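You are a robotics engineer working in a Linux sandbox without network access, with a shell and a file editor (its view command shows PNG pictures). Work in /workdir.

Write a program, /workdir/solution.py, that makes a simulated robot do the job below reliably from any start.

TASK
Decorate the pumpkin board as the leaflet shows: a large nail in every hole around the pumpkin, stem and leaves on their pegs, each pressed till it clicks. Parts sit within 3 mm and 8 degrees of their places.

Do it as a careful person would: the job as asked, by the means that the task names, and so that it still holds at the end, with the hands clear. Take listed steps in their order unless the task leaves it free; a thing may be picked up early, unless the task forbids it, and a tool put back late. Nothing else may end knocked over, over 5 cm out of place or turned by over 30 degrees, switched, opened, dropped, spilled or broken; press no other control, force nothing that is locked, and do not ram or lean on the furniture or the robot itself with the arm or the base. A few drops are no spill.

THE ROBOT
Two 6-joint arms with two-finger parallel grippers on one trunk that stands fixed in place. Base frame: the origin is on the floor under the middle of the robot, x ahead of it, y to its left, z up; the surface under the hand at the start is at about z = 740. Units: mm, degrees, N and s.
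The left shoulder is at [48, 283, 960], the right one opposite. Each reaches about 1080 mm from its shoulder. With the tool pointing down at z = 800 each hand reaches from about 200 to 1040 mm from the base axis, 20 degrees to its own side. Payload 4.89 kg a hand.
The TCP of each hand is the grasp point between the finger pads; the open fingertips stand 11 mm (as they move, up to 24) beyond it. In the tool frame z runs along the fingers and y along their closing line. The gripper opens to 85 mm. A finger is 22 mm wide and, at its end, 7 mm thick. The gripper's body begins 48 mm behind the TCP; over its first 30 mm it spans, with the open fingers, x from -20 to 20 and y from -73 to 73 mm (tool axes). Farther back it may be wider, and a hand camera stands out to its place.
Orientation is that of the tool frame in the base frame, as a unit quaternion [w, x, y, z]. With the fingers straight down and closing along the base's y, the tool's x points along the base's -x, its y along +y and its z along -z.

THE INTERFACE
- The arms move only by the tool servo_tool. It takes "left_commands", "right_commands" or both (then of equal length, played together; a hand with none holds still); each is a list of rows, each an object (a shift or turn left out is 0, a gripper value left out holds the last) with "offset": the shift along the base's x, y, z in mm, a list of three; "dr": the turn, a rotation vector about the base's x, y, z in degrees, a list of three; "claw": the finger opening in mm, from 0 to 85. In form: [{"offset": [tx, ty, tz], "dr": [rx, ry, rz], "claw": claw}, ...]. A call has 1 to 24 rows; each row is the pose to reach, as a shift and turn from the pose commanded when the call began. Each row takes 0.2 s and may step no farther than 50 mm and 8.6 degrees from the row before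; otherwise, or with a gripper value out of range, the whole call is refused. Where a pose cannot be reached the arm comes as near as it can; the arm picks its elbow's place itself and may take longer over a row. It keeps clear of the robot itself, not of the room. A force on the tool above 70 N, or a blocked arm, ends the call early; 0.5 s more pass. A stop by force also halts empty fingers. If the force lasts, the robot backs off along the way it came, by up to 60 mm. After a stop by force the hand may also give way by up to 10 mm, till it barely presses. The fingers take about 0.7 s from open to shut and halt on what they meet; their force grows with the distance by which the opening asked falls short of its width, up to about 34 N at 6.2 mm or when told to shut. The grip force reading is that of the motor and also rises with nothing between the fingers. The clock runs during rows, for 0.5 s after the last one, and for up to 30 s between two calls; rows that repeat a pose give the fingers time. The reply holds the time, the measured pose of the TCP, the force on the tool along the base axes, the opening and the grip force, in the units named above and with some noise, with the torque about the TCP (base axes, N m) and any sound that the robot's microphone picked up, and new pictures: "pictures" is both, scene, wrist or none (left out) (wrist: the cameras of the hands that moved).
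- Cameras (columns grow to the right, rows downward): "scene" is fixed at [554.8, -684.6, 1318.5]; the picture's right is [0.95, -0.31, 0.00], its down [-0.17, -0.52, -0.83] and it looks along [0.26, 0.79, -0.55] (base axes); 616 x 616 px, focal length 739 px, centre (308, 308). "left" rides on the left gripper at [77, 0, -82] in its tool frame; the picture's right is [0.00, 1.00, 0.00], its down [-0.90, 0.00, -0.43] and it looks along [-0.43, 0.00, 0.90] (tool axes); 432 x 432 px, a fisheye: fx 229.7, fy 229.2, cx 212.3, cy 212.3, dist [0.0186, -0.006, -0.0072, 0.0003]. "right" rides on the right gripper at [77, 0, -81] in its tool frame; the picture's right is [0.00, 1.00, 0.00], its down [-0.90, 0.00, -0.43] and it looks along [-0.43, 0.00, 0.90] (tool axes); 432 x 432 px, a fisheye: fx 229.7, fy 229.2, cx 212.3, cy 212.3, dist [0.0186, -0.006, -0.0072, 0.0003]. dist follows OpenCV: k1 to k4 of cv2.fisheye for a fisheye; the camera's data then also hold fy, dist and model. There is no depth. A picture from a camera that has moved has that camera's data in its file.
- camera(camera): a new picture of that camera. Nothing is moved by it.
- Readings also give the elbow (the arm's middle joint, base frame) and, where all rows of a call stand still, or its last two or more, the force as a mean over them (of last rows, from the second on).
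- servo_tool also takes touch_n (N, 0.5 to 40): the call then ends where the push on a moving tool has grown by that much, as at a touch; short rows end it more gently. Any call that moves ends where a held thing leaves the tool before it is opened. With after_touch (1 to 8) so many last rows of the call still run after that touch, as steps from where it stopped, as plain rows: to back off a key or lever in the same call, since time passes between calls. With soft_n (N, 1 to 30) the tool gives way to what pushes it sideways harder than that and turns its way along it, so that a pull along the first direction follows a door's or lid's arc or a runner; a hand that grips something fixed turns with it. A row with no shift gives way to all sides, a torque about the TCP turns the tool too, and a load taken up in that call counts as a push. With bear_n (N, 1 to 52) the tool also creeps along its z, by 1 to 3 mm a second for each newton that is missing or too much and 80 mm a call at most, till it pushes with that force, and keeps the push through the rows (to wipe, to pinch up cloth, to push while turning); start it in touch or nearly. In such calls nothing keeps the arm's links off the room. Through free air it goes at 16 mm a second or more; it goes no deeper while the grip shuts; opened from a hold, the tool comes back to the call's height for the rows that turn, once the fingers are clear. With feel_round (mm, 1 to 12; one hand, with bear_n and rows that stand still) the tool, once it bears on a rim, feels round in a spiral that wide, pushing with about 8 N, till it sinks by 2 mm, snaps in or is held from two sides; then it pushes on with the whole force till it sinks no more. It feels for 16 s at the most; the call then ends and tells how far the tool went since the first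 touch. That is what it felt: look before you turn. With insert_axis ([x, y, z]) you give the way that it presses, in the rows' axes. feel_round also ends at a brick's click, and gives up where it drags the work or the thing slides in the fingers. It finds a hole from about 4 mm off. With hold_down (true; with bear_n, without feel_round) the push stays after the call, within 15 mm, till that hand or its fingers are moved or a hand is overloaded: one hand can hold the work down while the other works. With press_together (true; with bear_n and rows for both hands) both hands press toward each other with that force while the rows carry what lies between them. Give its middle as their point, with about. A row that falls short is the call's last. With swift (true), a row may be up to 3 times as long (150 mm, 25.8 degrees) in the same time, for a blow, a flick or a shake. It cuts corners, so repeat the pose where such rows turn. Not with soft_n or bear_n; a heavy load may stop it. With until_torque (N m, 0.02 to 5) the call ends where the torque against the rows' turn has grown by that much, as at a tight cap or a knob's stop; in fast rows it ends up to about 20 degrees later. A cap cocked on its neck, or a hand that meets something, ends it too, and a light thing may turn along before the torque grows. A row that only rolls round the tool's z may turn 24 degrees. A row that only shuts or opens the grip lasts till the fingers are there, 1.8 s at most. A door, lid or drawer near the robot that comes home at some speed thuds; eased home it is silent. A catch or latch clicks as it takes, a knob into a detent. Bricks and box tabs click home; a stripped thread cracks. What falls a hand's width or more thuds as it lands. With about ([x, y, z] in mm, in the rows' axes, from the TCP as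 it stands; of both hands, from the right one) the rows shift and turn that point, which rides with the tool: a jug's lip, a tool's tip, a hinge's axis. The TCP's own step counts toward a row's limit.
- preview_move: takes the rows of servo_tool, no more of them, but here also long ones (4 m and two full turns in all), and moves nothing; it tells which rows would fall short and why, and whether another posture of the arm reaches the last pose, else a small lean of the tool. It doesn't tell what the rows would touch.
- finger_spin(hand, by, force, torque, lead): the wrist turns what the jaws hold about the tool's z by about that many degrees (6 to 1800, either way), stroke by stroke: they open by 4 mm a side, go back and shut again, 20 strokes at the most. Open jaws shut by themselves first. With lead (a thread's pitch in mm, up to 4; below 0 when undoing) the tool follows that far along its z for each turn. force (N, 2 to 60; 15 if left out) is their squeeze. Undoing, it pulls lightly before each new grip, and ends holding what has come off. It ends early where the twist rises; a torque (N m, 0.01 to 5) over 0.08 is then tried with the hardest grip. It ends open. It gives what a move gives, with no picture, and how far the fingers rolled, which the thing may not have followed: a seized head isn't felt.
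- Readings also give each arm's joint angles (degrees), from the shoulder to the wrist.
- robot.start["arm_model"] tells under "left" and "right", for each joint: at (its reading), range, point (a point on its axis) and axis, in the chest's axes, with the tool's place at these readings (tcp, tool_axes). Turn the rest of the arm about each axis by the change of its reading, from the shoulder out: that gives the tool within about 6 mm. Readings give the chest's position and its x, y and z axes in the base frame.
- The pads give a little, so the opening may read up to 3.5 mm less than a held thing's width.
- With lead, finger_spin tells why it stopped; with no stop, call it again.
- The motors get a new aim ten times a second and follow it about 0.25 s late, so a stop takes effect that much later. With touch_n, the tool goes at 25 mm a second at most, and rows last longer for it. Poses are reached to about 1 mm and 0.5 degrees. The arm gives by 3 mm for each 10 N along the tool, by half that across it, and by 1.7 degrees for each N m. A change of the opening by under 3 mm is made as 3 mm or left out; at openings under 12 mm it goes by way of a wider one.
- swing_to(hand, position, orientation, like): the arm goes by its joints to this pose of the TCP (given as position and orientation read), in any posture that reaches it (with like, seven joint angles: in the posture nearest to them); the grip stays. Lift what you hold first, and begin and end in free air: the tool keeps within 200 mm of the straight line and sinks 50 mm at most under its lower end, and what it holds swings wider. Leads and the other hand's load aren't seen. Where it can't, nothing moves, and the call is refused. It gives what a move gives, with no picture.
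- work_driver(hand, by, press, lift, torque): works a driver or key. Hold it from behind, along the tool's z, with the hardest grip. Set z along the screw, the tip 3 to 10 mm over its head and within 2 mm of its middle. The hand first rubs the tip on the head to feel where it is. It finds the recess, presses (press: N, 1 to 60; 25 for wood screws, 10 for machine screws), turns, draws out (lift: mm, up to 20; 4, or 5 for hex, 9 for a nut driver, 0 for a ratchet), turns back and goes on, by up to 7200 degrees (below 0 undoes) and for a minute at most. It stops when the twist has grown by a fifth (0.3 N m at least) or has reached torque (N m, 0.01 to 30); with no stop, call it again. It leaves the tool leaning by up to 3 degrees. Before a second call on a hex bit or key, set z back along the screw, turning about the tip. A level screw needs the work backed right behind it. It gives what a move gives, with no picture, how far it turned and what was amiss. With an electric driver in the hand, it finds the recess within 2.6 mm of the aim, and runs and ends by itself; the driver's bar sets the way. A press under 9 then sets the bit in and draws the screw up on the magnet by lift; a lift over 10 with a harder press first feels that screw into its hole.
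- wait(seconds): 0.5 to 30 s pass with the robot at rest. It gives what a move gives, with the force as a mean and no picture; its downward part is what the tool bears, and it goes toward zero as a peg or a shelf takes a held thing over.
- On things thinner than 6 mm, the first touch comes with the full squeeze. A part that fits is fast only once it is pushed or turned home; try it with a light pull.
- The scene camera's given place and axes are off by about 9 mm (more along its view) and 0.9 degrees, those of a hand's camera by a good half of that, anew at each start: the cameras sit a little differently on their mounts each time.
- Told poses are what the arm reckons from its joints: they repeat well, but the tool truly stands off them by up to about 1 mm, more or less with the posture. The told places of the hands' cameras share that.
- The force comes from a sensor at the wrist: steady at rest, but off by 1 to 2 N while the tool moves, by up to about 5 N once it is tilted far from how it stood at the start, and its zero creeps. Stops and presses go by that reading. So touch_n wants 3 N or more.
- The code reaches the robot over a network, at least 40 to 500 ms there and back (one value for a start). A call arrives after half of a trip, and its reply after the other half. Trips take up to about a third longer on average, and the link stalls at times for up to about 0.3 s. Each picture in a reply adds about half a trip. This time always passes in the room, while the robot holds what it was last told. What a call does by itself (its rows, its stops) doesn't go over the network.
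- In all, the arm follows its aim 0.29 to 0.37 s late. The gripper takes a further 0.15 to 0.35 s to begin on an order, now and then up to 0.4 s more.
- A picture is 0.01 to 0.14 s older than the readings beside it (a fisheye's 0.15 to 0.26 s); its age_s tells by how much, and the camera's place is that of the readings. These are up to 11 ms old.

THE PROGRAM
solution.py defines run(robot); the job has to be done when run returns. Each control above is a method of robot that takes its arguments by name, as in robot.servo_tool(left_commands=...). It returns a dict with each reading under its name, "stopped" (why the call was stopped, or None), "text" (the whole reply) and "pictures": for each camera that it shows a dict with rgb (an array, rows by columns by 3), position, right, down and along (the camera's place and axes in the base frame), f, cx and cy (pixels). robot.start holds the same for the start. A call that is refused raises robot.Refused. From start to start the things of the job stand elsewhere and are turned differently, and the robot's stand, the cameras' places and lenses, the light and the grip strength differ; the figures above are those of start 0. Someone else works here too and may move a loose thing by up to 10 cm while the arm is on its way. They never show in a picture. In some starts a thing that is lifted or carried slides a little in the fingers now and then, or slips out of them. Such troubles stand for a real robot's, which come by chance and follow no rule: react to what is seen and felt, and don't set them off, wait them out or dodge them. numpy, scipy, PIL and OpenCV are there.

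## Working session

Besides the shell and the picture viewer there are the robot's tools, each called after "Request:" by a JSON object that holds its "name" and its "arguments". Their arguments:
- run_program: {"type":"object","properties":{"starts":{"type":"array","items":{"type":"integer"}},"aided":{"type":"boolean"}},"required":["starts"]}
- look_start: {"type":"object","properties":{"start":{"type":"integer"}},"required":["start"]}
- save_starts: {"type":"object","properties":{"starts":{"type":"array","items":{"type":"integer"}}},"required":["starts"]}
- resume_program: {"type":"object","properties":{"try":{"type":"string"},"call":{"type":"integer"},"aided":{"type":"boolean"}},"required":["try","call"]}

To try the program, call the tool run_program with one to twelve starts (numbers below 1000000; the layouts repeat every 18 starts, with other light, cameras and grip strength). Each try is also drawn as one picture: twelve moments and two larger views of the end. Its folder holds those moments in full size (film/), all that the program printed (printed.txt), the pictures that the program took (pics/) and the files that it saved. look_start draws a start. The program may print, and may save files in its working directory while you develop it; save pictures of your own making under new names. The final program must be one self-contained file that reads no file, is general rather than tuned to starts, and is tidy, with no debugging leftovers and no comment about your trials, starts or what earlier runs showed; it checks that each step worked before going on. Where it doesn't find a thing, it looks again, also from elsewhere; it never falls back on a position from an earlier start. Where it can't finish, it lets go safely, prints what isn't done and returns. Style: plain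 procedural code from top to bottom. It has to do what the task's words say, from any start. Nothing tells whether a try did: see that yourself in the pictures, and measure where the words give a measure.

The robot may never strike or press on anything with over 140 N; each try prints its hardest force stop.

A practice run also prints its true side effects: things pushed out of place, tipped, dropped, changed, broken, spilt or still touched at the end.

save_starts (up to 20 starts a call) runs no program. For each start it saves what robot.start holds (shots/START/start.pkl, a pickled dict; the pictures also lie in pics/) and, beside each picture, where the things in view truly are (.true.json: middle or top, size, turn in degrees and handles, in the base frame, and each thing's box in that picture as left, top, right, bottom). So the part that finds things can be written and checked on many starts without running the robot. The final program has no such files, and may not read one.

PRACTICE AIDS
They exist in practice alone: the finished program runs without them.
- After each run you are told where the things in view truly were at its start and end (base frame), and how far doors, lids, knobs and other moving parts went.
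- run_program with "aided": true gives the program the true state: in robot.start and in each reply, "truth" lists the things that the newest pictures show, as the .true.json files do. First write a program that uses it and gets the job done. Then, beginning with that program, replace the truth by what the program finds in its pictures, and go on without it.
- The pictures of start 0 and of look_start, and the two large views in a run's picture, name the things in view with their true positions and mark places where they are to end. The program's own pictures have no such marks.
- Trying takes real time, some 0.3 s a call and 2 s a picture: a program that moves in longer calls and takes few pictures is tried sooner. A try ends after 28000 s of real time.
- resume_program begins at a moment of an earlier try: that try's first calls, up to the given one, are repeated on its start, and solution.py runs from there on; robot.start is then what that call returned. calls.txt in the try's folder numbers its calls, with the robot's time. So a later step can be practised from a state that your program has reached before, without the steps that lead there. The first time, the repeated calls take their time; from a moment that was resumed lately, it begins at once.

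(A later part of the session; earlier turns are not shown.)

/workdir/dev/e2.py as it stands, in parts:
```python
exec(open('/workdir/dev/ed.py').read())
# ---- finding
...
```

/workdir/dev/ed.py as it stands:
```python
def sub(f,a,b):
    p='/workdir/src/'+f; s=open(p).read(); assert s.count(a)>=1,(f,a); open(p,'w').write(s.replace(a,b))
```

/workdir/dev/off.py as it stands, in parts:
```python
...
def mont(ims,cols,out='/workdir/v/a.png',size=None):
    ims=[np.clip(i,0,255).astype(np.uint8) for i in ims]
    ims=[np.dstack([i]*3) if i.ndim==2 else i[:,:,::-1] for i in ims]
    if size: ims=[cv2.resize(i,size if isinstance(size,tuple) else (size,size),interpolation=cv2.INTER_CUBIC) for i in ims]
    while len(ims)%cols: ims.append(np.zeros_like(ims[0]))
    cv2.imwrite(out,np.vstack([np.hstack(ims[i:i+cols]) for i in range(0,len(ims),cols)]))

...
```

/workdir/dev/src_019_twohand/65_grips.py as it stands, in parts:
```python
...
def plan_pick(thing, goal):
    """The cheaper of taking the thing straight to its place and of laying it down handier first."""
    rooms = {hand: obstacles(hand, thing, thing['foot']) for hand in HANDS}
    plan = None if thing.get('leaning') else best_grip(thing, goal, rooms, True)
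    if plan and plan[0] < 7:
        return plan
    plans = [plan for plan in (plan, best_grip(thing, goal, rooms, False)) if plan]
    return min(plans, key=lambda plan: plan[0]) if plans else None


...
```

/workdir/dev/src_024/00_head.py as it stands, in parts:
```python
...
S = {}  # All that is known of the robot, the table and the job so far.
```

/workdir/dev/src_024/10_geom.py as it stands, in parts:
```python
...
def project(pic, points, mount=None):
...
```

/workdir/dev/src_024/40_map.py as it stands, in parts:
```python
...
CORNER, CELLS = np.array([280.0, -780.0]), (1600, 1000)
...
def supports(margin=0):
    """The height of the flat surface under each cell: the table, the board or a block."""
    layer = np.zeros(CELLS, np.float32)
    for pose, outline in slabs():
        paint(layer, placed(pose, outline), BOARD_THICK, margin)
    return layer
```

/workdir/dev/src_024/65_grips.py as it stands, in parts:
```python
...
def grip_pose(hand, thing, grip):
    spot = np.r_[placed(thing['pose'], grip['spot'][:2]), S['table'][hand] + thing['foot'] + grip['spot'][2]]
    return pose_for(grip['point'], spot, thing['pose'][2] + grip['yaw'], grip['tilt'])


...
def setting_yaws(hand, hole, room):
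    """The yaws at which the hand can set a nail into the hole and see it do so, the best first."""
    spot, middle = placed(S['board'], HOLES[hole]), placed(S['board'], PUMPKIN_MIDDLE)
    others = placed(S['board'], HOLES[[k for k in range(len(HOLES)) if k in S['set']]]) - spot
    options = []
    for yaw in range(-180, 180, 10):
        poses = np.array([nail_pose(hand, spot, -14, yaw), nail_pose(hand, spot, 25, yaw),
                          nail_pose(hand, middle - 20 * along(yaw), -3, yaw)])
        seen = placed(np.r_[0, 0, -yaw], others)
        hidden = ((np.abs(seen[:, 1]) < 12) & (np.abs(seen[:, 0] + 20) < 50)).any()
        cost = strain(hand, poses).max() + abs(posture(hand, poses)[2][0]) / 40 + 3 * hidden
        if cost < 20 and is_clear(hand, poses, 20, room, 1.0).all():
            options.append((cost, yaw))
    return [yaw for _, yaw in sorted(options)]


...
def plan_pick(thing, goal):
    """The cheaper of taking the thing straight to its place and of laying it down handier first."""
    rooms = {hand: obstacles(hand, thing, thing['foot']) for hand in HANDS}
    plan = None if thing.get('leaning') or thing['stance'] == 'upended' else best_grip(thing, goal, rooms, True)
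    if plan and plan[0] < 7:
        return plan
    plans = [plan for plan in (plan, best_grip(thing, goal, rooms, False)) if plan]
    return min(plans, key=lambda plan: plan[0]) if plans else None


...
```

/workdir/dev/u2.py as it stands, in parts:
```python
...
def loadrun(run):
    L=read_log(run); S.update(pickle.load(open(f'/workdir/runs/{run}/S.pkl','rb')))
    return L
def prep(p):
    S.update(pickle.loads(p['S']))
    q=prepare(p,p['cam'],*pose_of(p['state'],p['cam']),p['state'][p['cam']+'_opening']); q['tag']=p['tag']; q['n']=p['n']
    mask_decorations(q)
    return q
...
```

```bash
cd /workdir && cat src/80_act.py src/90_run.py dev/hook.py dev/tail.py dev/u2.py
```

```text
# ---------------------------------------------------------------- taking and laying down

LOOK_OPENING = 50


def middle_of(thing):
    return shapes_of(thing)[0][0].mean(0)


def find_again(thing, pics):
    """The thing as the pictures show it at or near its old place, or None."""
    middle = middle_of(thing)
    if thing['name'] != 'nail':
        return find_part(thing['name'], pics, grid(middle, 80, 2.0))
    found = find_standing_nails(pics) if thing['stance'] == 'standing' else find_loose_nails(pics, grid(middle, 50, 1.0), 0.3)
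    others = [other for other in S['loose'] if other is not thing and other['name'] == 'nail' and other['score'] > SURE]
    found = [nail for nail in found if nail['stance'] == thing['stance'] and np.linalg.norm(nail['pose'][:2] - middle) < 35
             and not any(same_nail(nail['pose'], other['pose']) for other in others)]
    return max(found, key=lambda nail: nail['score'] + 0.2 * same_nail(nail['pose'], thing['pose']), default=None)


def examine(hand, thing, pics):
    """Updates the thing from the pictures, and from views all round it where they leave a doubt; forgets it if it is gone."""
    found = find_again(thing, pics) if pics else None
    if not (found and found['score'] > SURE and found['lead'] > 0.25 and abs(wrap(found['pose'][2] - thing['pose'][2])) < 90):
        note('doubt', found and (found['pose'], round(float(found['score']), 2), round(float(found['lead']), 2)))
        pics = pics + look_over(hand, [middle_of(thing) + 30 * along(bearing) for bearing in (0, 120, 240)], 115)
        found = find_again(thing, pics) if pics else None
    note('look', thing['name'], thing['pose'], thing['score'], '->', found and (found['pose'], round(float(found['score']), 2), round(float(found['lead']), 2)))
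    if found:
        thing.update(found, examined=True)
    else:
        if thing['score'] > SURE:
            S['search'] = [spot for spot in (thing.get('origin'), thing['pose'][:2]) if spot is not None]
        forget(thing)
    return bool(found)


def look_before_grip(hand, thing, grip):
    """Pictures of the thing with the hand turned as it is to grip."""
    room, pose = obstacles(hand), grip_pose(hand, thing, grip)
    opening = max(LOOK_OPENING, grip['opening'] + 8)
    pics = look_over(hand, [middle_of(thing)], 125, [(*pose[3:], 0)], opening) or look_over(hand, [middle_of(thing)], 125)
    for width in (opening, grip['opening']):
        over = hover(hand, pose, width, room)
        if over is not None and travel(hand, over, width, room):
            return pics + [look(hand)]
    return pics


def draw_out(hand, nail):
    """Rocks the gripped nail out of its block; returns whether the block has stayed on the table."""
    start, block = S['pose'][hand], min(S['blocks'], key=lambda pose: np.linalg.norm(pose[:2] - nail['pose'][:2]))
    strokes = [moved(start, np.r_[1.5 * along(170 * k), 0.45 * k]) for k in range(32)]
    follow(hand, np.r_[np.repeat(strokes, 3, 0), [raised(start, 16)] * 3])
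    pose, agreement = fit_outline([look(hand)], BLOCK, block, 0, BOARD_THICK, 4, (6.0, 3.0, 2.0))
    note('block', pose - block, agreement)
    if agreement > 0.7:
        block[:] = pose
    else:
        lower(hand, 16, 5.0, 1.0)
    return agreement > 0.7


def grasp(hand, thing, grip, load):
    """Shuts the fingers on the thing; it counts as held if they have it as planned, else they open again."""
    low = S['pose'][hand][2] - S['table'][hand] - thing['foot']
    try:
        width = set_fingers(hand, 0)
        note('width', width, S['reading'][hand + '_gripper_force'])
        as_planned = width > 8 if grip['kind'] == 'askew' else abs(width - grip['width']) < 2.6
        if as_planned and (width > 1 or grip['kind'] == 'faces') and (thing['stance'] != 'standing' or draw_out(hand, thing)):
            S['held'] = dict(thing=dict(thing), grip=grip, load=load, width=width, low=low, tries=0)
            forget(thing)
    finally:
        if not S['held']:
            set_fingers(hand, grip['opening'])


def take(hand, thing, grip):
    """Grips the thing and lifts it; returns whether the fingers hold it as planned."""
    room, pose = obstacles(hand, thing, thing['foot']), grip_pose(hand, thing, grip)
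    if not can_grip(hand, thing, grip, room, 'tight'):
        note('cannot grip')
        return False
    load = load_of(hand, thing, grip)
    over = hover(hand, pose, grip['opening'], room, load)
    if not travel(hand, over, grip['opening'], room):
        note('no way to grip')
        return False
    pose = unwound(hand, pose)
    ends = carried(pose, hand_points(round(grip['opening']))[0])
    if grip['kind'] == 'faces':
        floor, reach = 0.8, 2.3
    elif thing['stance'] != 'lying':
        floor, reach = 0.0, 0.0
    else:
        floor = ends[:, 2].min() - S['table'][hand] - thing['foot']
        reach = floor + 2.5
    touched = lower(hand, over[2] - pose[2] - 4, 6.0, 4.0) or lower(hand, 4 + reach)
    height = S['pose'][hand][2] - pose[2] + floor
    note('take', hand, grip['kind'], grip['tilt'], grip['yaw'], grip['point'], 'touched', touched, height, measured(hand)[0] - pose[:3])
    if height < 2.5:
        rise(hand, max(floor, 0.4) if touched else reach)
        grasp(hand, thing, grip, load)
    rise(hand, over[2] - S['pose'][hand][2], 5.0)
    return bool(S['held'])


def check_grip(hand):
    held, width = S['held'], opening_of(hand)
    if abs(width - held['width']) > 1.5:
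        held['width'] = width
        if width < 1:
            lose(hand)
        raise RuntimeError(f"the {held['thing']['name']} has slipped")


def carry(hand, goal):
    if not travel(hand, goal, None, obstacles(hand)):
        raise RuntimeError(f"there is no way to carry the {S['held']['thing']['name']}")
    check_grip(hand)


def let_go(hand, lift=30):
    set_fingers(hand, max(S['held']['grip']['opening'], opening_of(hand) + 6))
    S['held'] = None
    rise(hand, lift, 6.0)


def put_down_here(hand):
    """Lowers the held thing onto whatever is under it."""
    lower(hand, S['pose'][hand][2] - S['table'][hand], 4.0, 2.5)
    S['search'] = [S['pose'][hand][:2]]
    let_go(hand)


def lay_down(hand, goal):
    """Lays the held thing on a free spot, turned so that it is easy to take."""
    held = S['held']
    thing, grip = held['thing'], dict(held['grip'], **held['grip'].get('laid', {}))
    held['tries'] += 1
    lying = plan_rest(hand, thing, grip, goal) if held['tries'] < 3 else None
    if lying is None:
        put_down_here(hand)
        return
    pose = grip_pose(hand, lying, grip)
    carry(hand, raised(pose, 35))
    lower(hand, 28, 5.0, 3.0) or lower(hand, 7.5)
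    note('laid', lying['pose'], S['pose'][hand][2] - pose[2], opening_of(hand))
    let_go(hand)
    S['loose'].append(dict(lying, score=1.0, origin=thing['pose'][:2]))


# ---------------------------------------------------------------- setting things into the board

PROBES = ((0, 0), (1.8, 0), (-1.8, 0), (0.9, 1.6), (-0.9, -1.6), (0.9, -1.6), (-0.9, 1.6), (3.6, 0), (-3.6, 0))


def over_pumpkin(hand, hole):
    """Brings the held nail over the pumpkin's middle, turned as the hole needs it, and finds the board from there."""
    for _ in range(3):
        yaws = setting_yaws(hand, hole, obstacles(hand))
        if not yaws:
            break
        middle = placed(S['board'], PUMPKIN_MIDDLE) - 20 * along(yaws[0])
        carry(hand, nail_pose(hand, middle, 14, yaws[0]))
        before = S['board']
        if not follow_board(look(hand)):
            find_board(hand)
        elif np.abs(S['board'] - before).max() < 5:
            return middle, S['pose'][hand][3]
    raise RuntimeError('there is no way to the hole')


def set_nail(hand, hole):
    """Feels the held nail into the hole and pushes it down."""
    middle, yaw = over_pumpkin(hand, hole)
    note('board', S['board'])
    if not (lower(hand, 8, 5.0, 2.0) or lower(hand, 11)):
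        raise RuntimeError('the nail does not reach the board')
    drop = S['pose'][hand][2] - nail_pose(hand, middle, 0, yaw)[2]
    S['note'] = dict(hole=hole, drop=drop)
    tip = HELD_TIP + drop * NAIL_AXIS
    S['held']['load'] = np.linspace(HELD_HEAD, tip, 10)
    rise(hand, 9)
    spot = placed(S['board'], HOLES[hole])
    carry(hand, nail_pose(hand, spot, 8, yaw, tip))
    seen = follow_board(look(hand), fit_board)
    note('nail', hole, 'yaw', yaw, 'drop', drop, seen, placed(np.r_[0, 0, -yaw], placed(S['board'], HOLES[hole]) - spot))
    spot = placed(S['board'], HOLES[hole])
    for offset in PROBES:
        flat = nail_pose(hand, placed(np.r_[spot, yaw], offset), 0, yaw, tip)
        glide(hand, raised(flat, 2.5))
        lower(hand, 7, 3.0, 0.5)
        depth = flat[2] - S['pose'][hand][2]
        note('probe', offset, depth, placed(np.r_[0, 0, -yaw], (measured(hand)[0] - flat[:3])[:2]))
        if depth > 1.0:
            check_grip(hand)
            S['set'].append(hole)
            lower(hand, 21 - depth, 17.0, 0.8)
            note('pushed', flat[2] - measured(hand)[0][2], placed(np.r_[0, 0, -yaw], (measured(hand)[0] - flat[:3])[:2]), S['clicked'], S['reading'][hand + '_wrist_force'])
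            return
        rise(hand, 2.5)
    rise(hand, 10)


def held_part(hand, pic, guess):
    """The held part's pose as the picture shows it."""
    name = S['held']['thing']['name']
    foot = measured(hand)[0][2] - S['table'][hand] - S['held']['low']
    pose, agreement = fit_outline([pic], part_outline(name), guess, foot, PART_THICK, 2, tint=0.6)
    note('held', pose - guess, agreement)
    if agreement < 0.4:
        raise RuntimeError(f'the {name} has shifted in the fingers')
    return pose


def set_part(hand, name):
    """Works the held part onto its peg and pushes it down."""
    grip = S['held']['grip']
    attitudes = [(*grip_pose(hand, on_board(name), grip)[3:], 0)]
    pics = look_over(hand, [placed(S['board'], PUMPKIN_MIDDLE)], 165, attitudes, S['held']['width'])
    if not (pics and follow_board(pics[0])):
        find_board(hand)
    home = grip_pose(hand, on_board(name), grip)
    home[2] = board_top(hand) + S['held']['low']
    carry(hand, raised(home, 30))
    home, part = unwound(hand, home), on_board(name)['pose']
    for height in (14, 11.5):
        pic = look(hand)
        seen = follow_board(pic, fit_board)
        error = (measured(hand)[0] - home[:3])[:2]
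        part = held_part(hand, pic, part + np.r_[error, 0])
        goal = on_board(name)['pose']
        spin = wrap(goal[2] - part[2])
        note('part', name, goal - part, seen, S['board'])
        home = np.r_[placed(np.r_[goal[:2], spin], home[:2] + error - part[:2]), home[2], home[3] + spin, home[4]]
        part = goal
        glide(hand, raised(home, height))
    lower(hand, 6, 3.0, 0.4)
    note('touch', S['pose'][hand][2] - home[2], measured(hand)[0] - home[:3])
    for radius in (0.8, 1.4, 2.0, 2.6, None):
        height = S['pose'][hand][2] - home[2]
        if height < PEG_TALL - 1.6:
            check_grip(hand)
            S['set'].append(name)
            lower(hand, height + 7, 17.0, 0.7)
            note('pushed', measured(hand)[0] - home[:3], S['clicked'], S['reading'][hand + '_wrist_force'])
            if S['clicked'] or S['pose'][hand][2] - home[2] < 3:
                return
            S['set'].remove(name)
            break
        if radius:
            top = raised(home, height - 1.3)
            spiral = [moved(top, np.r_[(radius - 0.6 + a / 1200) * along(a), 0]) for a in np.linspace(0, 720, 20)]
            follow(hand, [top, *spiral, top, top])
            lower(hand, 3, 3.0, 0.4)
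            note('wiggled', radius, S['pose'][hand][2] - home[2], measured(hand)[0] - home[:3])
    rise(hand, 20)


def place_of(goal):
    """Where the thing for this goal stands, and how high its top is over the board."""
    return (placed(S['board'], PEGS[goal]), PART_THICK) if goal in PEGS else (placed(S['board'], HOLES[goal]), NAIL_STANDS)


def is_on_peg(hand, name):
    spot = place_of(name)[0]
    pics = look_over(hand, [spot], 150)
    part = find_part(name, pics, grid(spot, 80, 2.0)) if pics else None
    note('on peg', part and part['pose'] - on_board(name)['pose'])
    return bool(part) and np.linalg.norm(part['pose'][:2] - spot) < 5 and abs(wrap(part['pose'][2] - S['board'][2])) < 12


def press_home(hand, goal):
    """Presses on the set thing with the shut fingers till it clicks; returns how high it then stands, or None."""
    spot, top = place_of(goal)
    room = obstacles(hand)
    poses = np.array([pose_for(np.array([0, 0, fingertip(0)]), np.r_[spot, board_top(hand) + top], yaw, tilt)
                      for yaw in range(-180, 180, 15) for tilt in (0, -8, 8, -16, 16, -25, 25)])
    costs = strain(hand, raised(poses, 25)) + np.abs(poses[:, 4]) / 4 + np.abs(wrap(poses[:, 3] - S['pose'][hand][3])) / 90
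    for pose in poses[np.argsort(costs)[:20]]:
        if is_clear(hand, raised(pose, 6)[None], 0, room)[0] and travel(hand, raised(pose, 25), 0, room):
            touched = lower(hand, 13, 6.0, 3.0) or lower(hand, 15)
            touched &= goal not in PEGS or S['pose'][hand][2] - pose[2] < PEG_TALL - 3
            rest = S['reading'][hand + '_wrist_force'][2]
            note('press touch', touched, measured(hand)[0] - pose[:3], rest)
            for _ in range(12):
                if touched and not S['clicked'] and S['reading'][hand + '_wrist_force'][2] - rest < 47:
                    rise(hand, -2.5, 0.8)
                    note('press', measured(hand)[0] - pose[:3], S['reading'][hand + '_wrist_force'], S['clicked'])
            height = measured(hand)[0][2] - pose[2]
            rise(hand, pose[2] + 25 - S['pose'][hand][2], 5.0)
            return height if touched else None
    raise RuntimeError('there is no way to press')


def finish(hand, goal):
    """Lets go of the set thing and sees to it that it has clicked."""
    if S['held']:
        let_go(hand, 25)
    height = 0.0
    if not S['clicked']:
        find_board(hand)
        height = press_home(hand, goal) if goal not in PEGS or is_on_peg(hand, goal) else None
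    if height is None:
        S['set'].remove(goal)
        S['search'] = [place_of(goal)[0]]
    elif S['clicked'] or height < 0.6:
        S['done'].append(goal)


# ---------------------------------------------------------------- the job

GOALS = [*PEGS, *range(len(HOLES))]


def things_for(goal):
    return [thing for thing in S['loose'] if thing['name'] == (goal if goal in PEGS else 'nail')]


def choose(goal, least):
    """The thing to take next and how, or None. Nails beside the board go first, while it is still bare."""
    def rank(thing):
        handy = 'origin' in thing and not thing['failed']
        return np.linalg.norm(thing['pose'][:2] - S['board'][:2]) / 5000 + 0.2 * len(thing['failed']) - min(thing['score'], SURE) - handy

    for thing in sorted(things_for(goal), key=rank):
        if thing['score'] > least and len(thing['failed']) < 10 * thing['score'] - 2:
            plan = plan_pick(thing, goal)
            if plan:
                return thing, *plan[1:]
            note('no plan', thing['pose'], thing['score'])
    return None


def fetch(goal, thing, hand, grip, direct):
    """Takes the thing, and sets it into its place if the grip allows that."""
    note('GOAL', goal, hand, grip['kind'], grip['tilt'], direct)
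    activate(hand)
    S['clicked'] = False
    thing['failed'].append(grip_key(hand, grip))
    if examine(hand, thing, look_before_grip(hand, thing, grip)) and take(hand, thing, grip) and direct:
        (set_part if goal in PEGS else set_nail)(hand, goal)


def check_on(things):
    thing = max(things, key=lambda thing: thing['score'])
    thing['examined'] = True
    examine('left' if thing['pose'][1] > 0 else 'right', thing, [])


def advance(goal):
    """Does the next thing that the goal needs; returns False where nothing is left to try."""
    hand, things = S['active'], things_for(goal)
    unchecked = [thing for thing in things if not thing.get('examined')]
    doubtful = [thing for thing in unchecked if thing['score'] <= SURE]
    if goal in S['set']:
        finish(hand, goal)
    elif S['held']:
        lay_down(hand, goal)
    elif S['search']:
        note('search', S['search'][-1])
        if search_around(hand, S['search'].pop()):
            S['search'] = []
    elif doubtful and sum(thing['score'] > SURE for thing in things) < len(GOALS) - len(S['set']):
        check_on(doubtful)
    elif choice := choose(goal, SURE):
        fetch(goal, *choice)
    elif unchecked:
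        check_on(unchecked)
    elif choice := choose(goal, 0.3):
        fetch(goal, *choice)
    elif S['surveys'].count(len(S['set'])) < 3:
        survey()
    else:
        return False
    return True


def withdraw():
    if S['held']:
        put_down_here(S['active'])
    for hand in HANDS:
        park(hand)


def run(robot):
    S.update(robot=robot, reading=robot.start, clicked=False, told={}, pose={}, active=None, held=None, loose=[], search=[],
             set=[], done=[], calibrated=[], surveys=[], mount={hand: np.zeros(6) for hand in HANDS},
             table={hand: 740.0 for hand in HANDS}, **{'table hue': {}})
    troubles = (RuntimeError, ValueError, IndexError, robot.Refused)
    for hand in HANDS:
        take_bearings(hand)
    for hand in HANDS:
        glide(hand, parked(hand))
    for goal in GOALS:
        for _ in range(80):
            try:
                if goal in S['done'] or not advance(goal):
                    break
            except troubles as trouble:
                note('TROUBLE', repr(trouble), traceback.format_exc().split('File')[-1].replace('\n', ' ')[-150:] if not isinstance(trouble, RuntimeError) else '')
    for _ in range(3):
        try:
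            withdraw()
        except troubles as trouble:
            print(trouble)
    missing = [goal if goal in PEGS else f'nail {goal + 1}' for goal in GOALS if goal not in S['done']]
    print('Not done: ' + ', '.join(missing) if missing else 'Done: every part and nail has clicked home.')

# ---- dev only
import pickle, time, traceback
np.set_printoptions(precision=2, suppress=True, linewidth=200)
LOG=[]
_call=call
def call(name, **kw):
    r=_call(name,**kw); S['n']=S.get('n',0)+1
    extra=[l[:260] for l in r['text'].split('\n') if not l.startswith(('stops so far','left_','right_','time','chest','left joints','right joints')) and l.strip()]
    if name=='camera':
        h=kw['camera']; pic=dict(r['pictures'][h]); pic['rgb']=np.asarray(pic['rgb'],np.uint8); pic['cam']=h; pic['n']=S['n']
        import inspect; pic['tag']='/'.join(f.function for f in inspect.stack()[2:5])
        pic['state']={k:v for k,v in S['reading'].items() if k not in ('pictures','arm_model','truth')}; pic['truth']=r.get('truth')
        pic['S']=pickle.dumps({k:S.get(k) for k in ('board','set','done','held','blocks','loose','note')})
        LOG.append(S['n'])
        with open('log.seq','ab') as f: pickle.dump(pic,f)
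        open('notes.txt','w').write('\n'.join(NOTES)+'\n')
    else:
        extra=[l for l in extra if 'as much as was asked' not in l and not l.startswith('stops so far') and l!='heard: snap']
        if extra: note('TEXT',*extra)
    return r
NOTES=[]
def note(*a):
    NOTES.append(f"{S.get('n',0)} t{S['reading']['time']:.0f} "+' '.join(f'{x:.2f}' if isinstance(x,(float,np.floating)) else str(x) for x in a))
def dump():
    open('notes.txt','w').write('\n'.join(NOTES)+'\n')
    pickle.dump({k:v for k,v in S.items() if k not in ('robot','reading')},open('S.pkl','wb'))
_run=run
def run(robot):
    import resource
    t=time.process_time()
    try: _run(robot)
    finally:
        dump(); print('cpu',round(time.process_time()-t),'MB',resource.getrusage(resource.RUSAGE_SELF).ru_maxrss//1024,'pics',len(LOG),'surveys',S.get('surveys'),'trouble',sum('TROUBLE' in n for n in NOTES))
exec(open('/workdir/dev/off.py').read())
def loadrun(run):
    L=read_log(run); S.update(pickle.load(open(f'/workdir/runs/{run}/S.pkl','rb')))
    return L
def prep(p):
    S.update(pickle.loads(p['S']))
    q=prepare(p,p['cam'],*pose_of(p['state'],p['cam']),p['state'][p['cam']+'_opening']); q['tag']=p['tag']; q['n']=p['n']
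    mask_decorations(q)
    return q
def note(*a): pass
def why(hand,pose,opening,room,fit='tight'):
    ends,body=hand_points(round(opening)); out=[]
    for pts,layer,m in ((ends,fit,0),(body,'body',2),(None,'arm',8)):
        sp=(posture(hand,pose[None])[3][:,:,None]+45*BALL).reshape(-1,3) if pts is None else carried(pose,pts)
        c=sp[:,2]-S['table'][hand]-lookup(room[layer],sp)-m
        if c.min()<0: out.append(f'{layer}{c.min():.0f}@{sp[c.argmin()].round()}')
    return out
def fixold():
    if 'extent' in S: S['front'],S['left']=S['extent'][0][0]+7,S['extent'][1][1]
```

```bash
cd /workdir && cat dev/ed.py dev/sum.sh && python3 - <<'E'
exec(open('dev/ed.py').read())
sub('src/65_grips.py',"""    options = []
    for hand in rooms:
        poses = np.array([grip_pose(hand, thing, grip) for grip in grips])""","""    options = []
    for hand in rooms if grips else ():
        poses = np.array([grip_pose(hand, thing, grip) for grip in grips])""")
sub('src/65_grips.py',"None if thing.get('leaning') or thing['stance'] == 'upended' else best_grip","None if thing.get('leaning') else best_grip")
E
bash dev/b.sh src/90_run.py dev/tail.py && wc -l solution.py && ls runs && df -h /workdir | tail -1
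```

```text
def sub(f,a,b):
    p='/workdir/src/'+f; s=open(p).read(); assert s.count(a)>=1,(f,a); open(p,'w').write(s.replace(a,b))
#!/bin/bash
# summary of a batch's notes
for d in /workdir/runs/$1_start*; do f=$d/notes.txt
 echo "== ${d##*/} relay $(grep -c 'GOAL.*False' $f) fetches $(grep -c GOAL $f) probes $(grep -c probe $f) press $(grep -c 'press touch' $f) doubt $(grep -c doubt $f) wiggled $(grep -c wiggled $f)"
 grep -E "TROUBLE|TEXT|no plan|cannot|no way|search|FORCED" $f | cut -c1-150 | awk '{k=$3" "$4" "$5; c[k]++; if(c[k]<=3) print}' | head -${2:-14}
done
2046 solution.py
002_start7
003_start7
004_start7
005_start7
006_start7
007_start7
008_start7
009_start7
010_start0
010_start1
010_start2
010_start3
010_start4
010_start5
010_start6
010_start7
010_start8
011_start10
011_start11
011_start12
011_start13
011_start14
011_start15
011_start16
011_start17
011_start9
012_start2
012_start8
013_start7
014_start0
014_start1
014_start3
014_start4
014_start5
014_start6
015_start0
015_start11
015_start12
015_start15
015_start16
015_start3
015_start5
015_start6
016_start19
016_start20
016_start22
016_start23
016_start30
016_start33
017_start25
017_start26
017_start27
017_start28
017_start41
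017_start48
018_start33
018_start48
019_start30
019_start33
019_start48
020_start48
021_start21
021_start24
021_start31
021_start32
021_start35
021_start36
022_start48
023_start48
024_start35
/dev/vda        252G   12G   70G  15% /Traceback (most recent call last):
  File "<stdin>", line 2, in <module>
  File "<string>", line 2, in sub
FileNotFoundError: [Errno 2] No such file or directory: '/workdir/src/src/65_grips.py'
```

Request:
{"name": "run_program", "arguments": {"starts": [29,34,66,51,59,45], "aided": true}}

```text
start 29: the program ran to its end; ended at 1893 s after 889 calls; force stops 0; side effects: none; picture: runs/025_start29/film.png
truly, at the start (base frame, mm): drilled pumpkin board middle [810.0, 25.0, 753.0], turned -90.0 degrees; large nail middle [644.0, 288.0, 743.0], turned -126.0 degrees; large nail middle [885.0, 223.0, 743.0], turned -78.0 degrees; large nail middle [840.0, 292.0, 743.0], turned -106.0 degrees; large nail middle [719.0, 339.0, 743.0], turned 89.0 degrees; large nail middle [589.0, 171.0, 743.0], turned 129.0 degrees; large nail middle [529.0, 162.0, 743.0], turned -155.0 degrees; large nail middle [625.0, 53.0, 743.0], turned 145.0 degrees; large nail middle [678.0, 185.0, 743.0], turned 107.0 degrees; large nail middle [824.0, -236.0, 743.0], turned 160.0 degrees; large nail middle [570.0, -30.0, 743.0], turned 53.0 degrees; large nail middle [586.0, -198.0, 743.0], turned 180.0 degrees; large nail middle [967.0, -92.0, 743.0], turned 26.0 degrees; large nail middle [662.0, -75.0, 743.0], turned 158.0 degrees; large nail middle [842.0, -215.0, 743.0], turned 26.0 degrees; large nail middle [949.0, -268.0, 743.0], turned 50.0 degrees
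truly, at the end (base frame, mm): drilled pumpkin board middle [810.0, 25.0, 753.0], turned -90.0 degrees; large nail middle [735.0, 104.0, 766.0], turned 126.0 degrees; large nail middle [766.0, -68.0, 766.0], turned 135.0 degrees; large nail middle [715.0, 44.0, 766.0], turned 146.0 degrees; large nail middle [864.0, 52.0, 766.0], turned -165.0 degrees; large nail middle [715.0, 10.0, 766.0], turned -166.0 degrees; large nail middle [765.0, 121.0, 766.0], turned 125.0 degrees; large nail middle [854.0, -34.0, 766.0], turned -176.0 degrees; large nail middle [799.0, -72.0, 766.0], turned -176.0 degrees; large nail middle [717.0, 76.0, 766.0], turned -155.0 degrees; large nail middle [721.0, -22.0, 766.0], turned -155.0 degrees; large nail middle [799.0, 122.0, 766.0], turned 74.0 degrees; large nail middle [830.0, -60.0, 766.0], turned -176.0 degrees; large nail middle [863.0, -3.0, 766.0], turned -141.0 degrees; large nail middle [736.0, -51.0, 766.0], turned -176.0 degrees; large nail middle [855.0, 84.0, 766.0], turned -105.0 degrees
Done: every part and nail has clicked home.
cpu 150 MB 492 pics 173 surveys [0] trouble 2

start 34: the program ran to its end; ended at 3069 s after 1390 calls; force stops 0; side effects: none; picture: runs/025_start34/film.png
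truly, at the start (base frame, mm): drilled pumpkin board middle [810.0, 125.0, 753.0], turned -90.0 degrees; large nail middle [643.0, 208.0, 743.0], turned 118.0 degrees; large nail middle [859.0, 450.0, 743.0], turned -83.0 degrees; large nail middle [793.0, 425.0, 743.0], turned 124.0 degrees; large nail middle [629.0, 143.0, 743.0], turned 129.0 degrees; large nail middle [534.0, 378.0, 743.0], turned 99.0 degrees; large nail middle [708.0, 429.0, 743.0], turned 167.0 degrees; large nail middle [577.0, 281.0, 743.0], turned 85.0 degrees; large nail middle [741.0, -152.0, 743.0], turned 40.0 degrees; large nail middle [618.0, -68.0, 743.0], turned -162.0 degrees; large nail middle [877.0, -57.0, 743.0], turned 69.0 degrees; large nail middle [561.0, -121.0, 743.0], turned -92.0 degrees; large nail middle [953.0, -31.0, 743.0], turned -94.0 degrees; large nail middle [859.0, -121.0, 743.0], turned -175.0 degrees; large nail middle [963.0, -123.0, 743.0], turned 120.0 degrees; curly stem middle [619.0, 50.0, 746.0], turned -127.0 degrees
truly, at the end (base frame, mm): drilled pumpkin board middle [810.0, 125.0, 753.0], turned -90.0 degrees; large nail middle [717.0, 175.0, 766.0], turned 175.0 degrees; large nail middle [765.0, 220.0, 766.0], turned 95.0 degrees; large nail middle [721.0, 78.0, 766.0], turned 174.0 degrees; large nail middle [715.0, 110.0, 766.0], turned -174.0 degrees; large nail middle [736.0, 48.0, 766.0], turned -162.0 degrees; large nail middle [831.0, 40.0, 766.0], turned 175.0 degrees; large nail middle [735.0, 204.0, 766.0], turned 156.0 degrees; large nail middle [830.0, 207.0, 766.0], turned -134.0 degrees; large nail middle [800.0, 28.0, 766.0], turned -143.0 degrees; large nail middle [766.0, 32.0, 766.0], turned -141.0 degrees; large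 nail middle [715.0, 144.0, 766.0], turned 167.0 degrees; curly stem middle [897.0, 133.0, 764.0], turned -90.0 degrees; thick green leaf middle [897.0, 70.0, 764.0], turned -90.0 degrees; thick yellow leaf middle [893.0, 193.0, 764.0], turned -89.0 degrees; curved rib middle [683.0, -381.0, 822.0], turned 90.0 degrees
Not done: nail 16
cpu 367 MB 537 pics 405 surveys [0, 18, 18, 18] trouble 0

start 66: the program ran to its end; ended at 2710 s after 1162 calls; force stops 0; side effects: none; picture: runs/025_start66/film.png
truly, at the start (base frame, mm): drilled pumpkin board middle [810.0, 25.0, 753.0], turned -90.0 degrees; large nail middle [958.0, 106.0, 743.0], turned -100.0 degrees; large nail middle [639.0, -70.0, 743.0], turned -88.0 degrees; large nail middle [635.0, 232.0, 743.0], turned 88.0 degrees; large nail middle [516.0, 193.0, 743.0], turned -143.0 degrees; large nail middle [635.0, 138.0, 743.0], turned 154.0 degrees; large nail middle [526.0, -12.0, 743.0], turned -146.0 degrees; large nail middle [676.0, -259.0, 743.0], turned -98.0 degrees; large nail middle [800.0, -242.0, 743.0], turned 41.0 degrees; large nail middle [860.0, -132.0, 743.0], turned 99.0 degrees; large nail middle [627.0, -178.0, 743.0], turned 156.0 degrees; large nail middle [545.0, -235.0, 743.0], turned 161.0 degrees; large nail middle [969.0, -252.0, 743.0], turned -4.0 degrees; large nail middle [612.0, 20.0, 743.0], turned 138.0 degrees; curly stem middle [903.0, -204.0, 746.0], turned 75.0 degrees; thick green leaf middle [898.0, 204.0, 746.0], turned -87.0 degrees
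truly, at the end (base frame, mm): drilled pumpkin board middle [809.0, 25.0, 753.0], turned -90.0 degrees; large nail middle [854.0, -35.0, 766.0], turned -134.0 degrees; large nail middle [830.0, -60.0, 766.0], turned -176.0 degrees; large nail middle [715.0, 10.0, 766.0], turned 164.0 degrees; large nail middle [864.0, 51.0, 766.0], turned 73.0 degrees; large nail middle [765.0, 121.0, 766.0], turned -135.0 degrees; large nail middle [765.0, -68.0, 766.0], turned 136.0 degrees; large nail middle [855.0, 84.0, 766.0], turned 113.0 degrees; large nail middle [799.0, 122.0, 766.0], turned 74.0 degrees; large nail middle [715.0, 44.0, 766.0], turned 146.0 degrees; large nail middle [736.0, -51.0, 766.0], turned -144.0 degrees; large nail middle [863.0, -3.0, 766.0], turned -145.0 degrees; large nail middle [721.0, -22.0, 766.0], turned 173.0 degrees; large nail middle [830.0, 107.0, 766.0], turned -86.0 degrees; large nail middle [735.0, 104.0, 766.0], turned 165.0 degrees; large nail middle [799.0, -72.0, 766.0], turned 132.0 degrees
Done: every part and nail has clicked home.
cpu 220 MB 534 pics 261 surveys [0, 17] trouble 2

start 51: the program ran to its end; ended at 1917 s after 837 calls; force stops 0; side effects: none; picture: runs/025_start51/film.png
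truly, at the start (base frame, mm): drilled pumpkin board middle [796.0, 13.0, 753.0], turned -89.0 degrees; large nail middle [869.0, 178.0, 743.0], turned -24.0 degrees; large nail middle [779.0, 354.0, 743.0], turned -180.0 degrees; large nail middle [593.0, 38.0, 743.0], turned -131.0 degrees; large nail middle [772.0, 205.0, 766.0], turned 50.0 degrees; large nail middle [534.0, 252.0, 743.0], turned 26.0 degrees; large nail middle [612.0, -100.0, 743.0], turned -140.0 degrees; large nail middle [718.0, 338.0, 743.0], turned 145.0 degrees; large nail middle [521.0, 193.0, 743.0], turned 137.0 degrees; large nail middle [606.0, 142.0, 743.0], turned -169.0 degrees; large nail middle [724.0, -259.0, 743.0], turned 159.0 degrees; large nail middle [943.0, -179.0, 743.0], turned -67.0 degrees; large nail middle [961.0, -243.0, 743.0], turned -23.0 degrees; large nail middle [596.0, -51.0, 743.0], turned -95.0 degrees; large nail middle [967.0, 20.0, 743.0], turned 53.0 degrees; large nail middle [569.0, -146.0, 743.0], turned 162.0 degrees
truly, at the end (base frame, mm): drilled pumpkin board middle [796.0, 14.0, 753.0], turned -89.0 degrees; large nail middle [850.0, -13.0, 766.0], turned 144.0 degrees; large nail middle [783.0, 110.0, 766.0], turned 104.0 degrees; large nail middle [702.0, 63.0, 766.0], turned 144.0 degrees; large nail middle [701.0, -3.0, 766.0], turned -164.0 degrees; large nail middle [720.0, 91.0, 766.0], turned 4.0 degrees; large nail middle [850.0, 41.0, 766.0], turned -146.0 degrees; large nail middle [701.0, 31.0, 766.0], turned -155.0 degrees; curly stem middle [882.0, 24.0, 764.0], turned -89.0 degrees; thick green leaf middle [884.0, -39.0, 764.0], turned -89.0 degrees; thick yellow leaf middle [878.0, 83.0, 764.0], turned -88.0 degrees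; curved rib middle [683.0, -481.0, 822.0], turned 90.0 degrees; green leaf pair middle [678.0, -350.0, 758.0], turned -90.0 degrees; curved rib middle [721.0, -481.0, 822.0], turned 90.0 degrees; leaf rest middle [710.0, -350.0, 748.0], turned -90.0 degrees; curved rib middle [759.0, -481.0, 822.0], turned 90.0 degrees
Done: every part and nail has clicked home.
cpu 139 MB 493 pics 176 surveys [0] trouble 1

start 59: the program ran to its end; ended at 2041 s after 938 calls; force stops 0; side effects: none; picture: runs/025_start59/film.png
truly, at the start (base frame, mm): drilled pumpkin board middle [772.0, 2.0, 753.0], turned 89.0 degrees; large nail middle [708.0, 169.0, 743.0], turned 108.0 degrees; large nail middle [944.0, 137.0, 743.0], turned 60.0 degrees; large nail middle [656.0, 339.0, 743.0], turned -153.0 degrees; large nail middle [549.0, 186.0, 743.0], turned 153.0 degrees; large nail middle [635.0, 181.0, 743.0], turned 143.0 degrees; large nail middle [624.0, -284.0, 743.0], turned -156.0 degrees; large nail middle [939.0, -70.0, 743.0], turned 61.0 degrees; large nail middle [952.0, -176.0, 743.0], turned -15.0 degrees; large nail middle [560.0, -92.0, 743.0], turned -100.0 degrees; large nail middle [954.0, -301.0, 743.0], turned 51.0 degrees; large nail middle [775.0, -243.0, 743.0], turned -154.0 degrees; large nail middle [596.0, -177.0, 743.0], turned -148.0 degrees; large nail middle [655.0, -194.0, 743.0], turned -94.0 degrees; curly stem middle [1021.0, -261.0, 746.0], turned 43.0 degrees; thick green leaf middle [766.0, 345.0, 746.0], turned 18.0 degrees
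truly, at the end (base frame, mm): drilled pumpkin board middle [775.0, 2.0, 753.0], turned 89.0 degrees; large nail middle [818.0, -94.0, 766.0], turned 165.0 degrees; large nail middle [722.0, 30.0, 766.0], turned 163.0 degrees; large nail middle [755.0, 87.0, 766.0], turned 153.0 degrees; large nail middle [720.0, -24.0, 766.0], turned 146.0 degrees; large nail middle [869.0, 15.0, 766.0], turned -145.0 degrees; large nail middle [848.0, -78.0, 766.0], turned -155.0 degrees; large nail middle [786.0, 99.0, 766.0], turned 80.0 degrees; large nail middle [784.0, -95.0, 766.0], turned 134.0 degrees; large nail middle [754.0, -80.0, 766.0], turned 134.0 degrees; large nail middle [731.0, 62.0, 766.0], turned 146.0 degrees; large nail middle [866.0, -50.0, 766.0], turned -178.0 degrees; large nail middle [849.0, 77.0, 766.0], turned -99.0 degrees; large nail middle [729.0, -57.0, 766.0], turned -176.0 degrees; large nail middle [864.0, 47.0, 766.0], turned -125.0 degrees; large nail middle [869.0, -18.0, 766.0], turned -175.0 degrees
Done: every part and nail has clicked home.
cpu 138 MB 493 pics 161 surveys [0] trouble 0

start 45: the program ran to its end; ended at 1767 s after 814 calls; force stops 0; side effects: none; picture: runs/025_start45/film.png
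truly, at the start (base frame, mm): drilled pumpkin board middle [810.0, 25.0, 753.0], turned -90.0 degrees; large nail middle [610.0, -99.0, 743.0], turned -8.0 degrees; large nail middle [918.0, 261.0, 743.0], turned 117.0 degrees; large nail middle [535.0, 77.0, 743.0], turned 24.0 degrees; large nail middle [867.0, 314.0, 743.0], turned -171.0 degrees; large nail middle [581.0, 213.0, 743.0], turned 170.0 degrees; large nail middle [622.0, 75.0, 743.0], turned 116.0 degrees; large nail middle [885.0, 218.0, 743.0], turned -100.0 degrees; large nail middle [938.0, 190.0, 743.0], turned -90.0 degrees; large nail middle [643.0, -150.0, 743.0], turned 143.0 degrees; large nail middle [814.0, -282.0, 743.0], turned 100.0 degrees; large nail middle [741.0, -265.0, 743.0], turned 139.0 degrees; large nail middle [605.0, 23.0, 743.0], turned 162.0 degrees; large nail middle [824.0, -132.0, 743.0], turned -84.0 degrees; large nail middle [707.0, -126.0, 743.0], turned 109.0 degrees; large nail middle [921.0, -135.0, 743.0], turned 88.0 degrees
truly, at the end (base frame, mm): drilled pumpkin board middle [810.0, 25.0, 753.0], turned -90.0 degrees; large nail middle [715.0, 10.0, 766.0], turned 175.0 degrees; large nail middle [735.0, 104.0, 766.0], turned 125.0 degrees; large nail middle [765.0, 121.0, 766.0], turned 122.0 degrees; large nail middle [799.0, 122.0, 766.0], turned 83.0 degrees; large nail middle [829.0, 107.0, 766.0], turned 145.0 degrees; large nail middle [799.0, -72.0, 766.0], turned 134.0 degrees; large nail middle [736.0, -51.0, 766.0], turned 132.0 degrees; large nail middle [721.0, -22.0, 766.0], turned 174.0 degrees; large nail middle [715.0, 44.0, 766.0], turned -166.0 degrees; large nail middle [864.0, 52.0, 766.0], turned -175.0 degrees; large nail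 middle [855.0, 84.0, 766.0], turned -136.0 degrees; large nail middle [766.0, -68.0, 766.0], turned 165.0 degrees; large nail middle [863.0, -3.0, 766.0], turned -175.0 degrees; large nail middle [854.0, -34.0, 766.0], turned -174.0 degrees; large nail middle [830.0, -60.0, 766.0], turned -116.0 degrees
Done: every part and nail has clicked home.
cpu 140 MB 496 pics 159 surveys [0] trouble 1
```

```bash
cd /workdir && python3 - <<'E'
exec(open('dev/ed.py').read())
sub('65_grips.py',"""    options = []
    for hand in rooms:
        poses = np.array([grip_pose(hand, thing, grip) for grip in grips])""","""    options = []
    for hand in rooms if grips else ():
        poses = np.array([grip_pose(hand, thing, grip) for grip in grips])""")
sub('65_grips.py',"None if thing.get('leaning') or thing['stance'] == 'upended' else best_grip","None if thing.get('leaning') else best_grip")
E
bash dev/sum.sh 025; grep SURVEY runs/025_start34/notes.txt | cut -c1-900; cat dev/h6.py dev/off.py
```

```text
== 025_start29 relay 11 fetches 32 probes 16 press 1 doubt 1 wiggled 3
501 t1069 TEXT stopped in row 19 (right hand): the held thing left the tool; the commanded pose is now the measured one
501 t1069 TROUBLE RuntimeError('the right hand was stopped on its way') 
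501 t1069 search [677.2   3. ]
587 t1246 TEXT stopped in row 11 (right hand): the held thing left the tool; the commanded pose is now the measured one
587 t1246 TROUBLE RuntimeError('the right hand was stopped on its way') 
587 t1246 search [616.5 -64.3]
== 025_start34 relay 10 fetches 28 probes 20 press 1 doubt 18 wiggled 2
223 t474 no plan [966.89 171.8   23.25] 0.58
271 t582 no plan [966.89 171.8   23.25] 0.58
297 t637 no plan [966.89 171.8   23.25] 0.58
521 t1120 no plan [1007.75  -83.24   -1.8 ] 0.63
563 t1211 no plan [1007.75  -83.24   -1.8 ] 0.63
608 t1310 no plan [1007.75  -83.24   -1.8 ] 0.63
790 t1707 no plan [967.16 172.17  22.91] 0.79
796 t1716 no plan [967.16 172.17  22.91] 0.79
806 t1743 no plan [967.16 172.17  22.91] 0.79
831 t1798 cannot grip
831 t1798 no plan [988.5  -65.87  94.71] 0.44
982 t2103 no plan [967.72 172.09  22.94] 0.86
982 t2103 no plan [1007.54  -83.54  356.06] 0.55
991 t2163 no plan [967.15 172.34  22.8 ] 0.83
== 025_start45 relay 10 fetches 29 probes 18 press 1 doubt 0 wiggled 2
310 t673 TEXT stopped in row 4 (right hand): the held thing left the tool; the commanded pose is now the measured one
310 t673 TROUBLE RuntimeError('the right hand was stopped on its way') 
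310 t673 search [ 896.  -139.6]
== 025_start51 relay 11 fetches 30 probes 17 press 1 doubt 3 wiggled 3
216 t499 cannot grip
574 t1329 TEXT stopped in row 23 (right hand): the held thing left the tool; the commanded pose is now the measured one
574 t1329 TROUBLE RuntimeError('the right hand was stopped on its way') 
574 t1329 search [ 599.1 -146.3]
585 t1342 search [ 960.5  -243.42]
792 t1806 cannot grip
== 025_start59 relay 12 fetches 31 probes 45 press 1 doubt 1 wiggled 2
== 025_start66 relay 17 fetches 40 probes 27 press 1 doubt 6 wiggled 0
449 t1066 TEXT stopped in row 7 (left hand): the held thing left the tool; the commanded pose is now the measured one
450 t1068 TROUBLE RuntimeError('the left hand was stopped on its way') 
824 t1947 TEXT stopped in row 7 (right hand): the held thing left the tool; the commanded pose is now the measured one
825 t1949 TROUBLE RuntimeError('the right hand was stopped on its way') 
115 t209 SURVEY [('st', [602.0, 52.0, 232.0], 1.0), ('ye', [529.0, 176.0, 150.0], 1.0), ('gr', [908.0, 295.0, 107.0], 1.0), ('na', [953.0, -33.0, 197.0], 1.07), ('na', [707.0, 428.0, 235.0], 1.04), ('na', [577.0, 280.0, 17.0], 0.99), ('na', [628.0, 142.0, 197.0], 0.98), ('na', [859.0, 449.0, 346.0], 0.96), ('na', [533.0, 377.0, 168.0], 0.94), ('na', [792.0, 425.0, 57.0], 0.93), ('na', [963.0, -124.0, 188.0], 0.92), ('na', [741.0, -153.0, 332.0], 0.86), ('na', [619.0, -68.0, 266.0], 0.86), ('na', [888.0, -182.0, 305.0], 0.82), ('na', [859.0, -122.0, 252.0], 0.8), ('na', [643.0, 207.0, 52.0], 0.78), ('na', [561.0, -122.0, 336.0], 0.76), ('na', [878.0, -59.0, 0.0], 0.73), ('na', [1008.0, -83.0, -2.0], 0.63), ('na', [967.0, 172.0, 23.0], 0.58), ('na', [881.0, 325.0, 264.0], 0.31), ('na', [685.0, -53.0, 269.0], 0.26), ('na', [683.0, 358.0, 263.0], 0.26)]
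982 t2103 SURVEY [('na', [968.0, 172.0, 23.0], 0.86), ('na', [1008.0, -84.0, 356.0], 0.55), ('na', [822.0, 28.0, 208.0], 0.36), ('na', [1002.0, 155.0, 47.0], 0.25)]
1170 t2529 SURVEY [('na', [968.0, 172.0, 23.0], 0.86), ('na', [822.0, 28.0, 208.0], 0.48), ('na', [848.0, 50.0, 232.0], 0.27)]
1346 t2934 SURVEY [('na', [968.0, 172.0, 23.0], 0.87), ('na', [812.0, 24.0, 20.0], 0.49), ('na', [1007.0, -86.0, 350.0], 0.43), ('na', [841.0, 42.0, 44.0], 0.3), ('na', [769.0, 24.0, 164.0], 0.25)]
exec(open('/workdir/dev/u2.py').read())
import re
run=sys.argv[1]; L=loadrun(run)
N=open(f'/workdir/runs/{run}/notes.txt').read().split('\n')
ev=[(int(l.split()[0]),l) for l in N if 'FORCED' in l or 'left the tool' in l]
known=[]
def nails(ps):
    out=[]
    for p in ps:
        for t in p['truth'] or []:
            if t['name']=='large nail' and not any(np.linalg.norm(np.subtract(t['centre'],u['centre']))<3 for u in out): out.append(t)
    return out
cases=[]
for i,(n,l) in enumerate(ev):
    nxt=ev[i+1][0] if i+1<len(ev) else 10**6
    before=nails([p for p in L if p['n']<n]); ps=[p for p in L if p['n']>n and p['n']<nxt]
    after=[t for t in nails(ps[:5]) if not any(np.linalg.norm(np.subtract(t['centre'],u['centre']))<3 for u in before)]
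    print(n,l.split()[4],[ (t['centre'],placed(np.r_[0,0,-S['board'][2]],np.array(t['centre'][:2])-S['board'][:2]).round().tolist(),t.get('tilt'),t.get('foot_top_z')) for t in after])
    for m in [x for x in N if x and n<int(x.split()[0])<nxt and re.search('look nail|take|no plan|cannot|search|width',x)][:int(sys.argv[2])]: print('      ',m[:130])
# offline helpers
import glob,pickle,sys,time
for f in sorted(glob.glob('/workdir/src/[0-8]*.py')): exec(compile(open(f).read(),f,'exec'))
np.set_printoptions(precision=2, suppress=True, linewidth=200)
def pose_of(st,h):
    q=st[h+'_orientation']; return np.array(st[h+'_position'],float),Rotation.from_quat([q[1],q[2],q[3],q[0]]).as_matrix()
def run_of(s): return f'010_start{s}' if s<9 else f'011_start{s}'
def load(run,cal=None):
    S['mount']={h:np.zeros(6) for h in HANDS}; S['table']={h:740.0 for h in HANDS}
    if cal: S['mount'],S['table'],S['board']=cal
    L=pickle.load(open(f'/workdir/runs/{run}/log.pkl','rb')); pics=[]; things=[]
    for p in L:
        for t in p.get('truth') or []:
            if not any(u['name']==t['name'] and np.linalg.norm(np.subtract(u['centre'],t['centre']))<2 for u in things): things.append(t)
        if p['cam'] in HANDS:
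            q=prepare(p,p['cam'],*pose_of(p['state'],p['cam']),p['state'][p['cam']+'_opening']); q['tag']=p['tag']; pics.append(q)
    return pics,things
def mont(ims,cols,out='/workdir/v/a.png',size=None):
    ims=[np.clip(i,0,255).astype(np.uint8) for i in ims]
    ims=[np.dstack([i]*3) if i.ndim==2 else i[:,:,::-1] for i in ims]
    if size: ims=[cv2.resize(i,size if isinstance(size,tuple) else (size,size),interpolation=cv2.INTER_CUBIC) for i in ims]
    while len(ims)%cols: ims.append(np.zeros_like(ims[0]))
    cv2.imwrite(out,np.vstack([np.hstack(ims[i:i+cols]) for i in range(0,len(ims),cols)]))

def read_log(run):
    import os
    f=f'/workdir/runs/{run}/log.seq'
    if not os.path.exists(f): return pickle.load(open(f'/workdir/runs/{run}/log.pkl','rb'))
    L=[]; f=open(f,'rb')
    while True:
        try: L.append(pickle.load(f))
        except EOFError: return L
```

```bash
cd /workdir && cat dev/h5.py; cat > dev/i1.py <<'E'
exec(open('/workdir/dev/u2.py').read())
L=loadrun('025_start34')
T=[]
for p in L:
    for t in p['truth'] or []:
        if t['name']=='large nail' and t['centre'][2]<760 and not any(np.linalg.norm(np.subtract(t['centre'],u['centre']))<3 for u in T): T.append(t)
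print([ (t['centre']) for t in T if t['centre'][0]>930])
ims=[]
for spot in ((967,172,743),):
    ps=sorted([prep(p) for p in L if np.linalg.norm(np.array(p['position'])[:2]-spot[:2])<130],key=lambda q:np.linalg.norm(q['place']-spot))
    for q in ps[:1]+ps[3:4]+ps[8:9]:
        im=q['rgb'].copy(); u=project(q,np.array(spot,float)); cv2.circle(im,tuple(int(a) for a in u),3,(255,0,0),1); ims.append(im); print(q['n'],q['place'])
H=np.minimum(S['others'],255)
crop=np.dstack([H,H,supports()*8])[int(-100-CORNER[1]):int(332-CORNER[1]),int(700-CORNER[0]):int(1132-CORNER[0])]
ims.append(crop)
mont(ims,2,size=600)
E
python3 dev/i1.py
```

```text
exec(open('/workdir/dev/u2.py').read())
run=sys.argv[1]; spot=np.array([float(sys.argv[2]),float(sys.argv[3]),float(sys.argv[4])]); lo,hi=int(sys.argv[5]),int(sys.argv[6])
L=loadrun(run); pics=[prep(p) for p in L if lo<=p['n']<=hi]
pics=sorted(pics,key=lambda p:-view_weight(p,spot[None])[0])[:6]; ims=[]
for p in pics:
    u,v=project(p,spot); im=cv2.getRectSubPix(p['rgb'],(120,120),(float(u),float(v))); im=cv2.resize(im,(420,420),interpolation=cv2.INTER_CUBIC)
    cv2.circle(im,(210,210),40,(255,0,0),1); cv2.putText(im,str(p['n']),(5,20),0,0.6,(255,0,0),2); ims.append(im)
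mont(ims,3)
[[953.0, -31.0, 743.0], [963.0, -123.0, 743.0], [968.0, 172.0, 743.0]]
788 [952.  197.7 867.3]
1017 [926.7 181.1 867.9]
1147 [958.3 125.  877.5]
```

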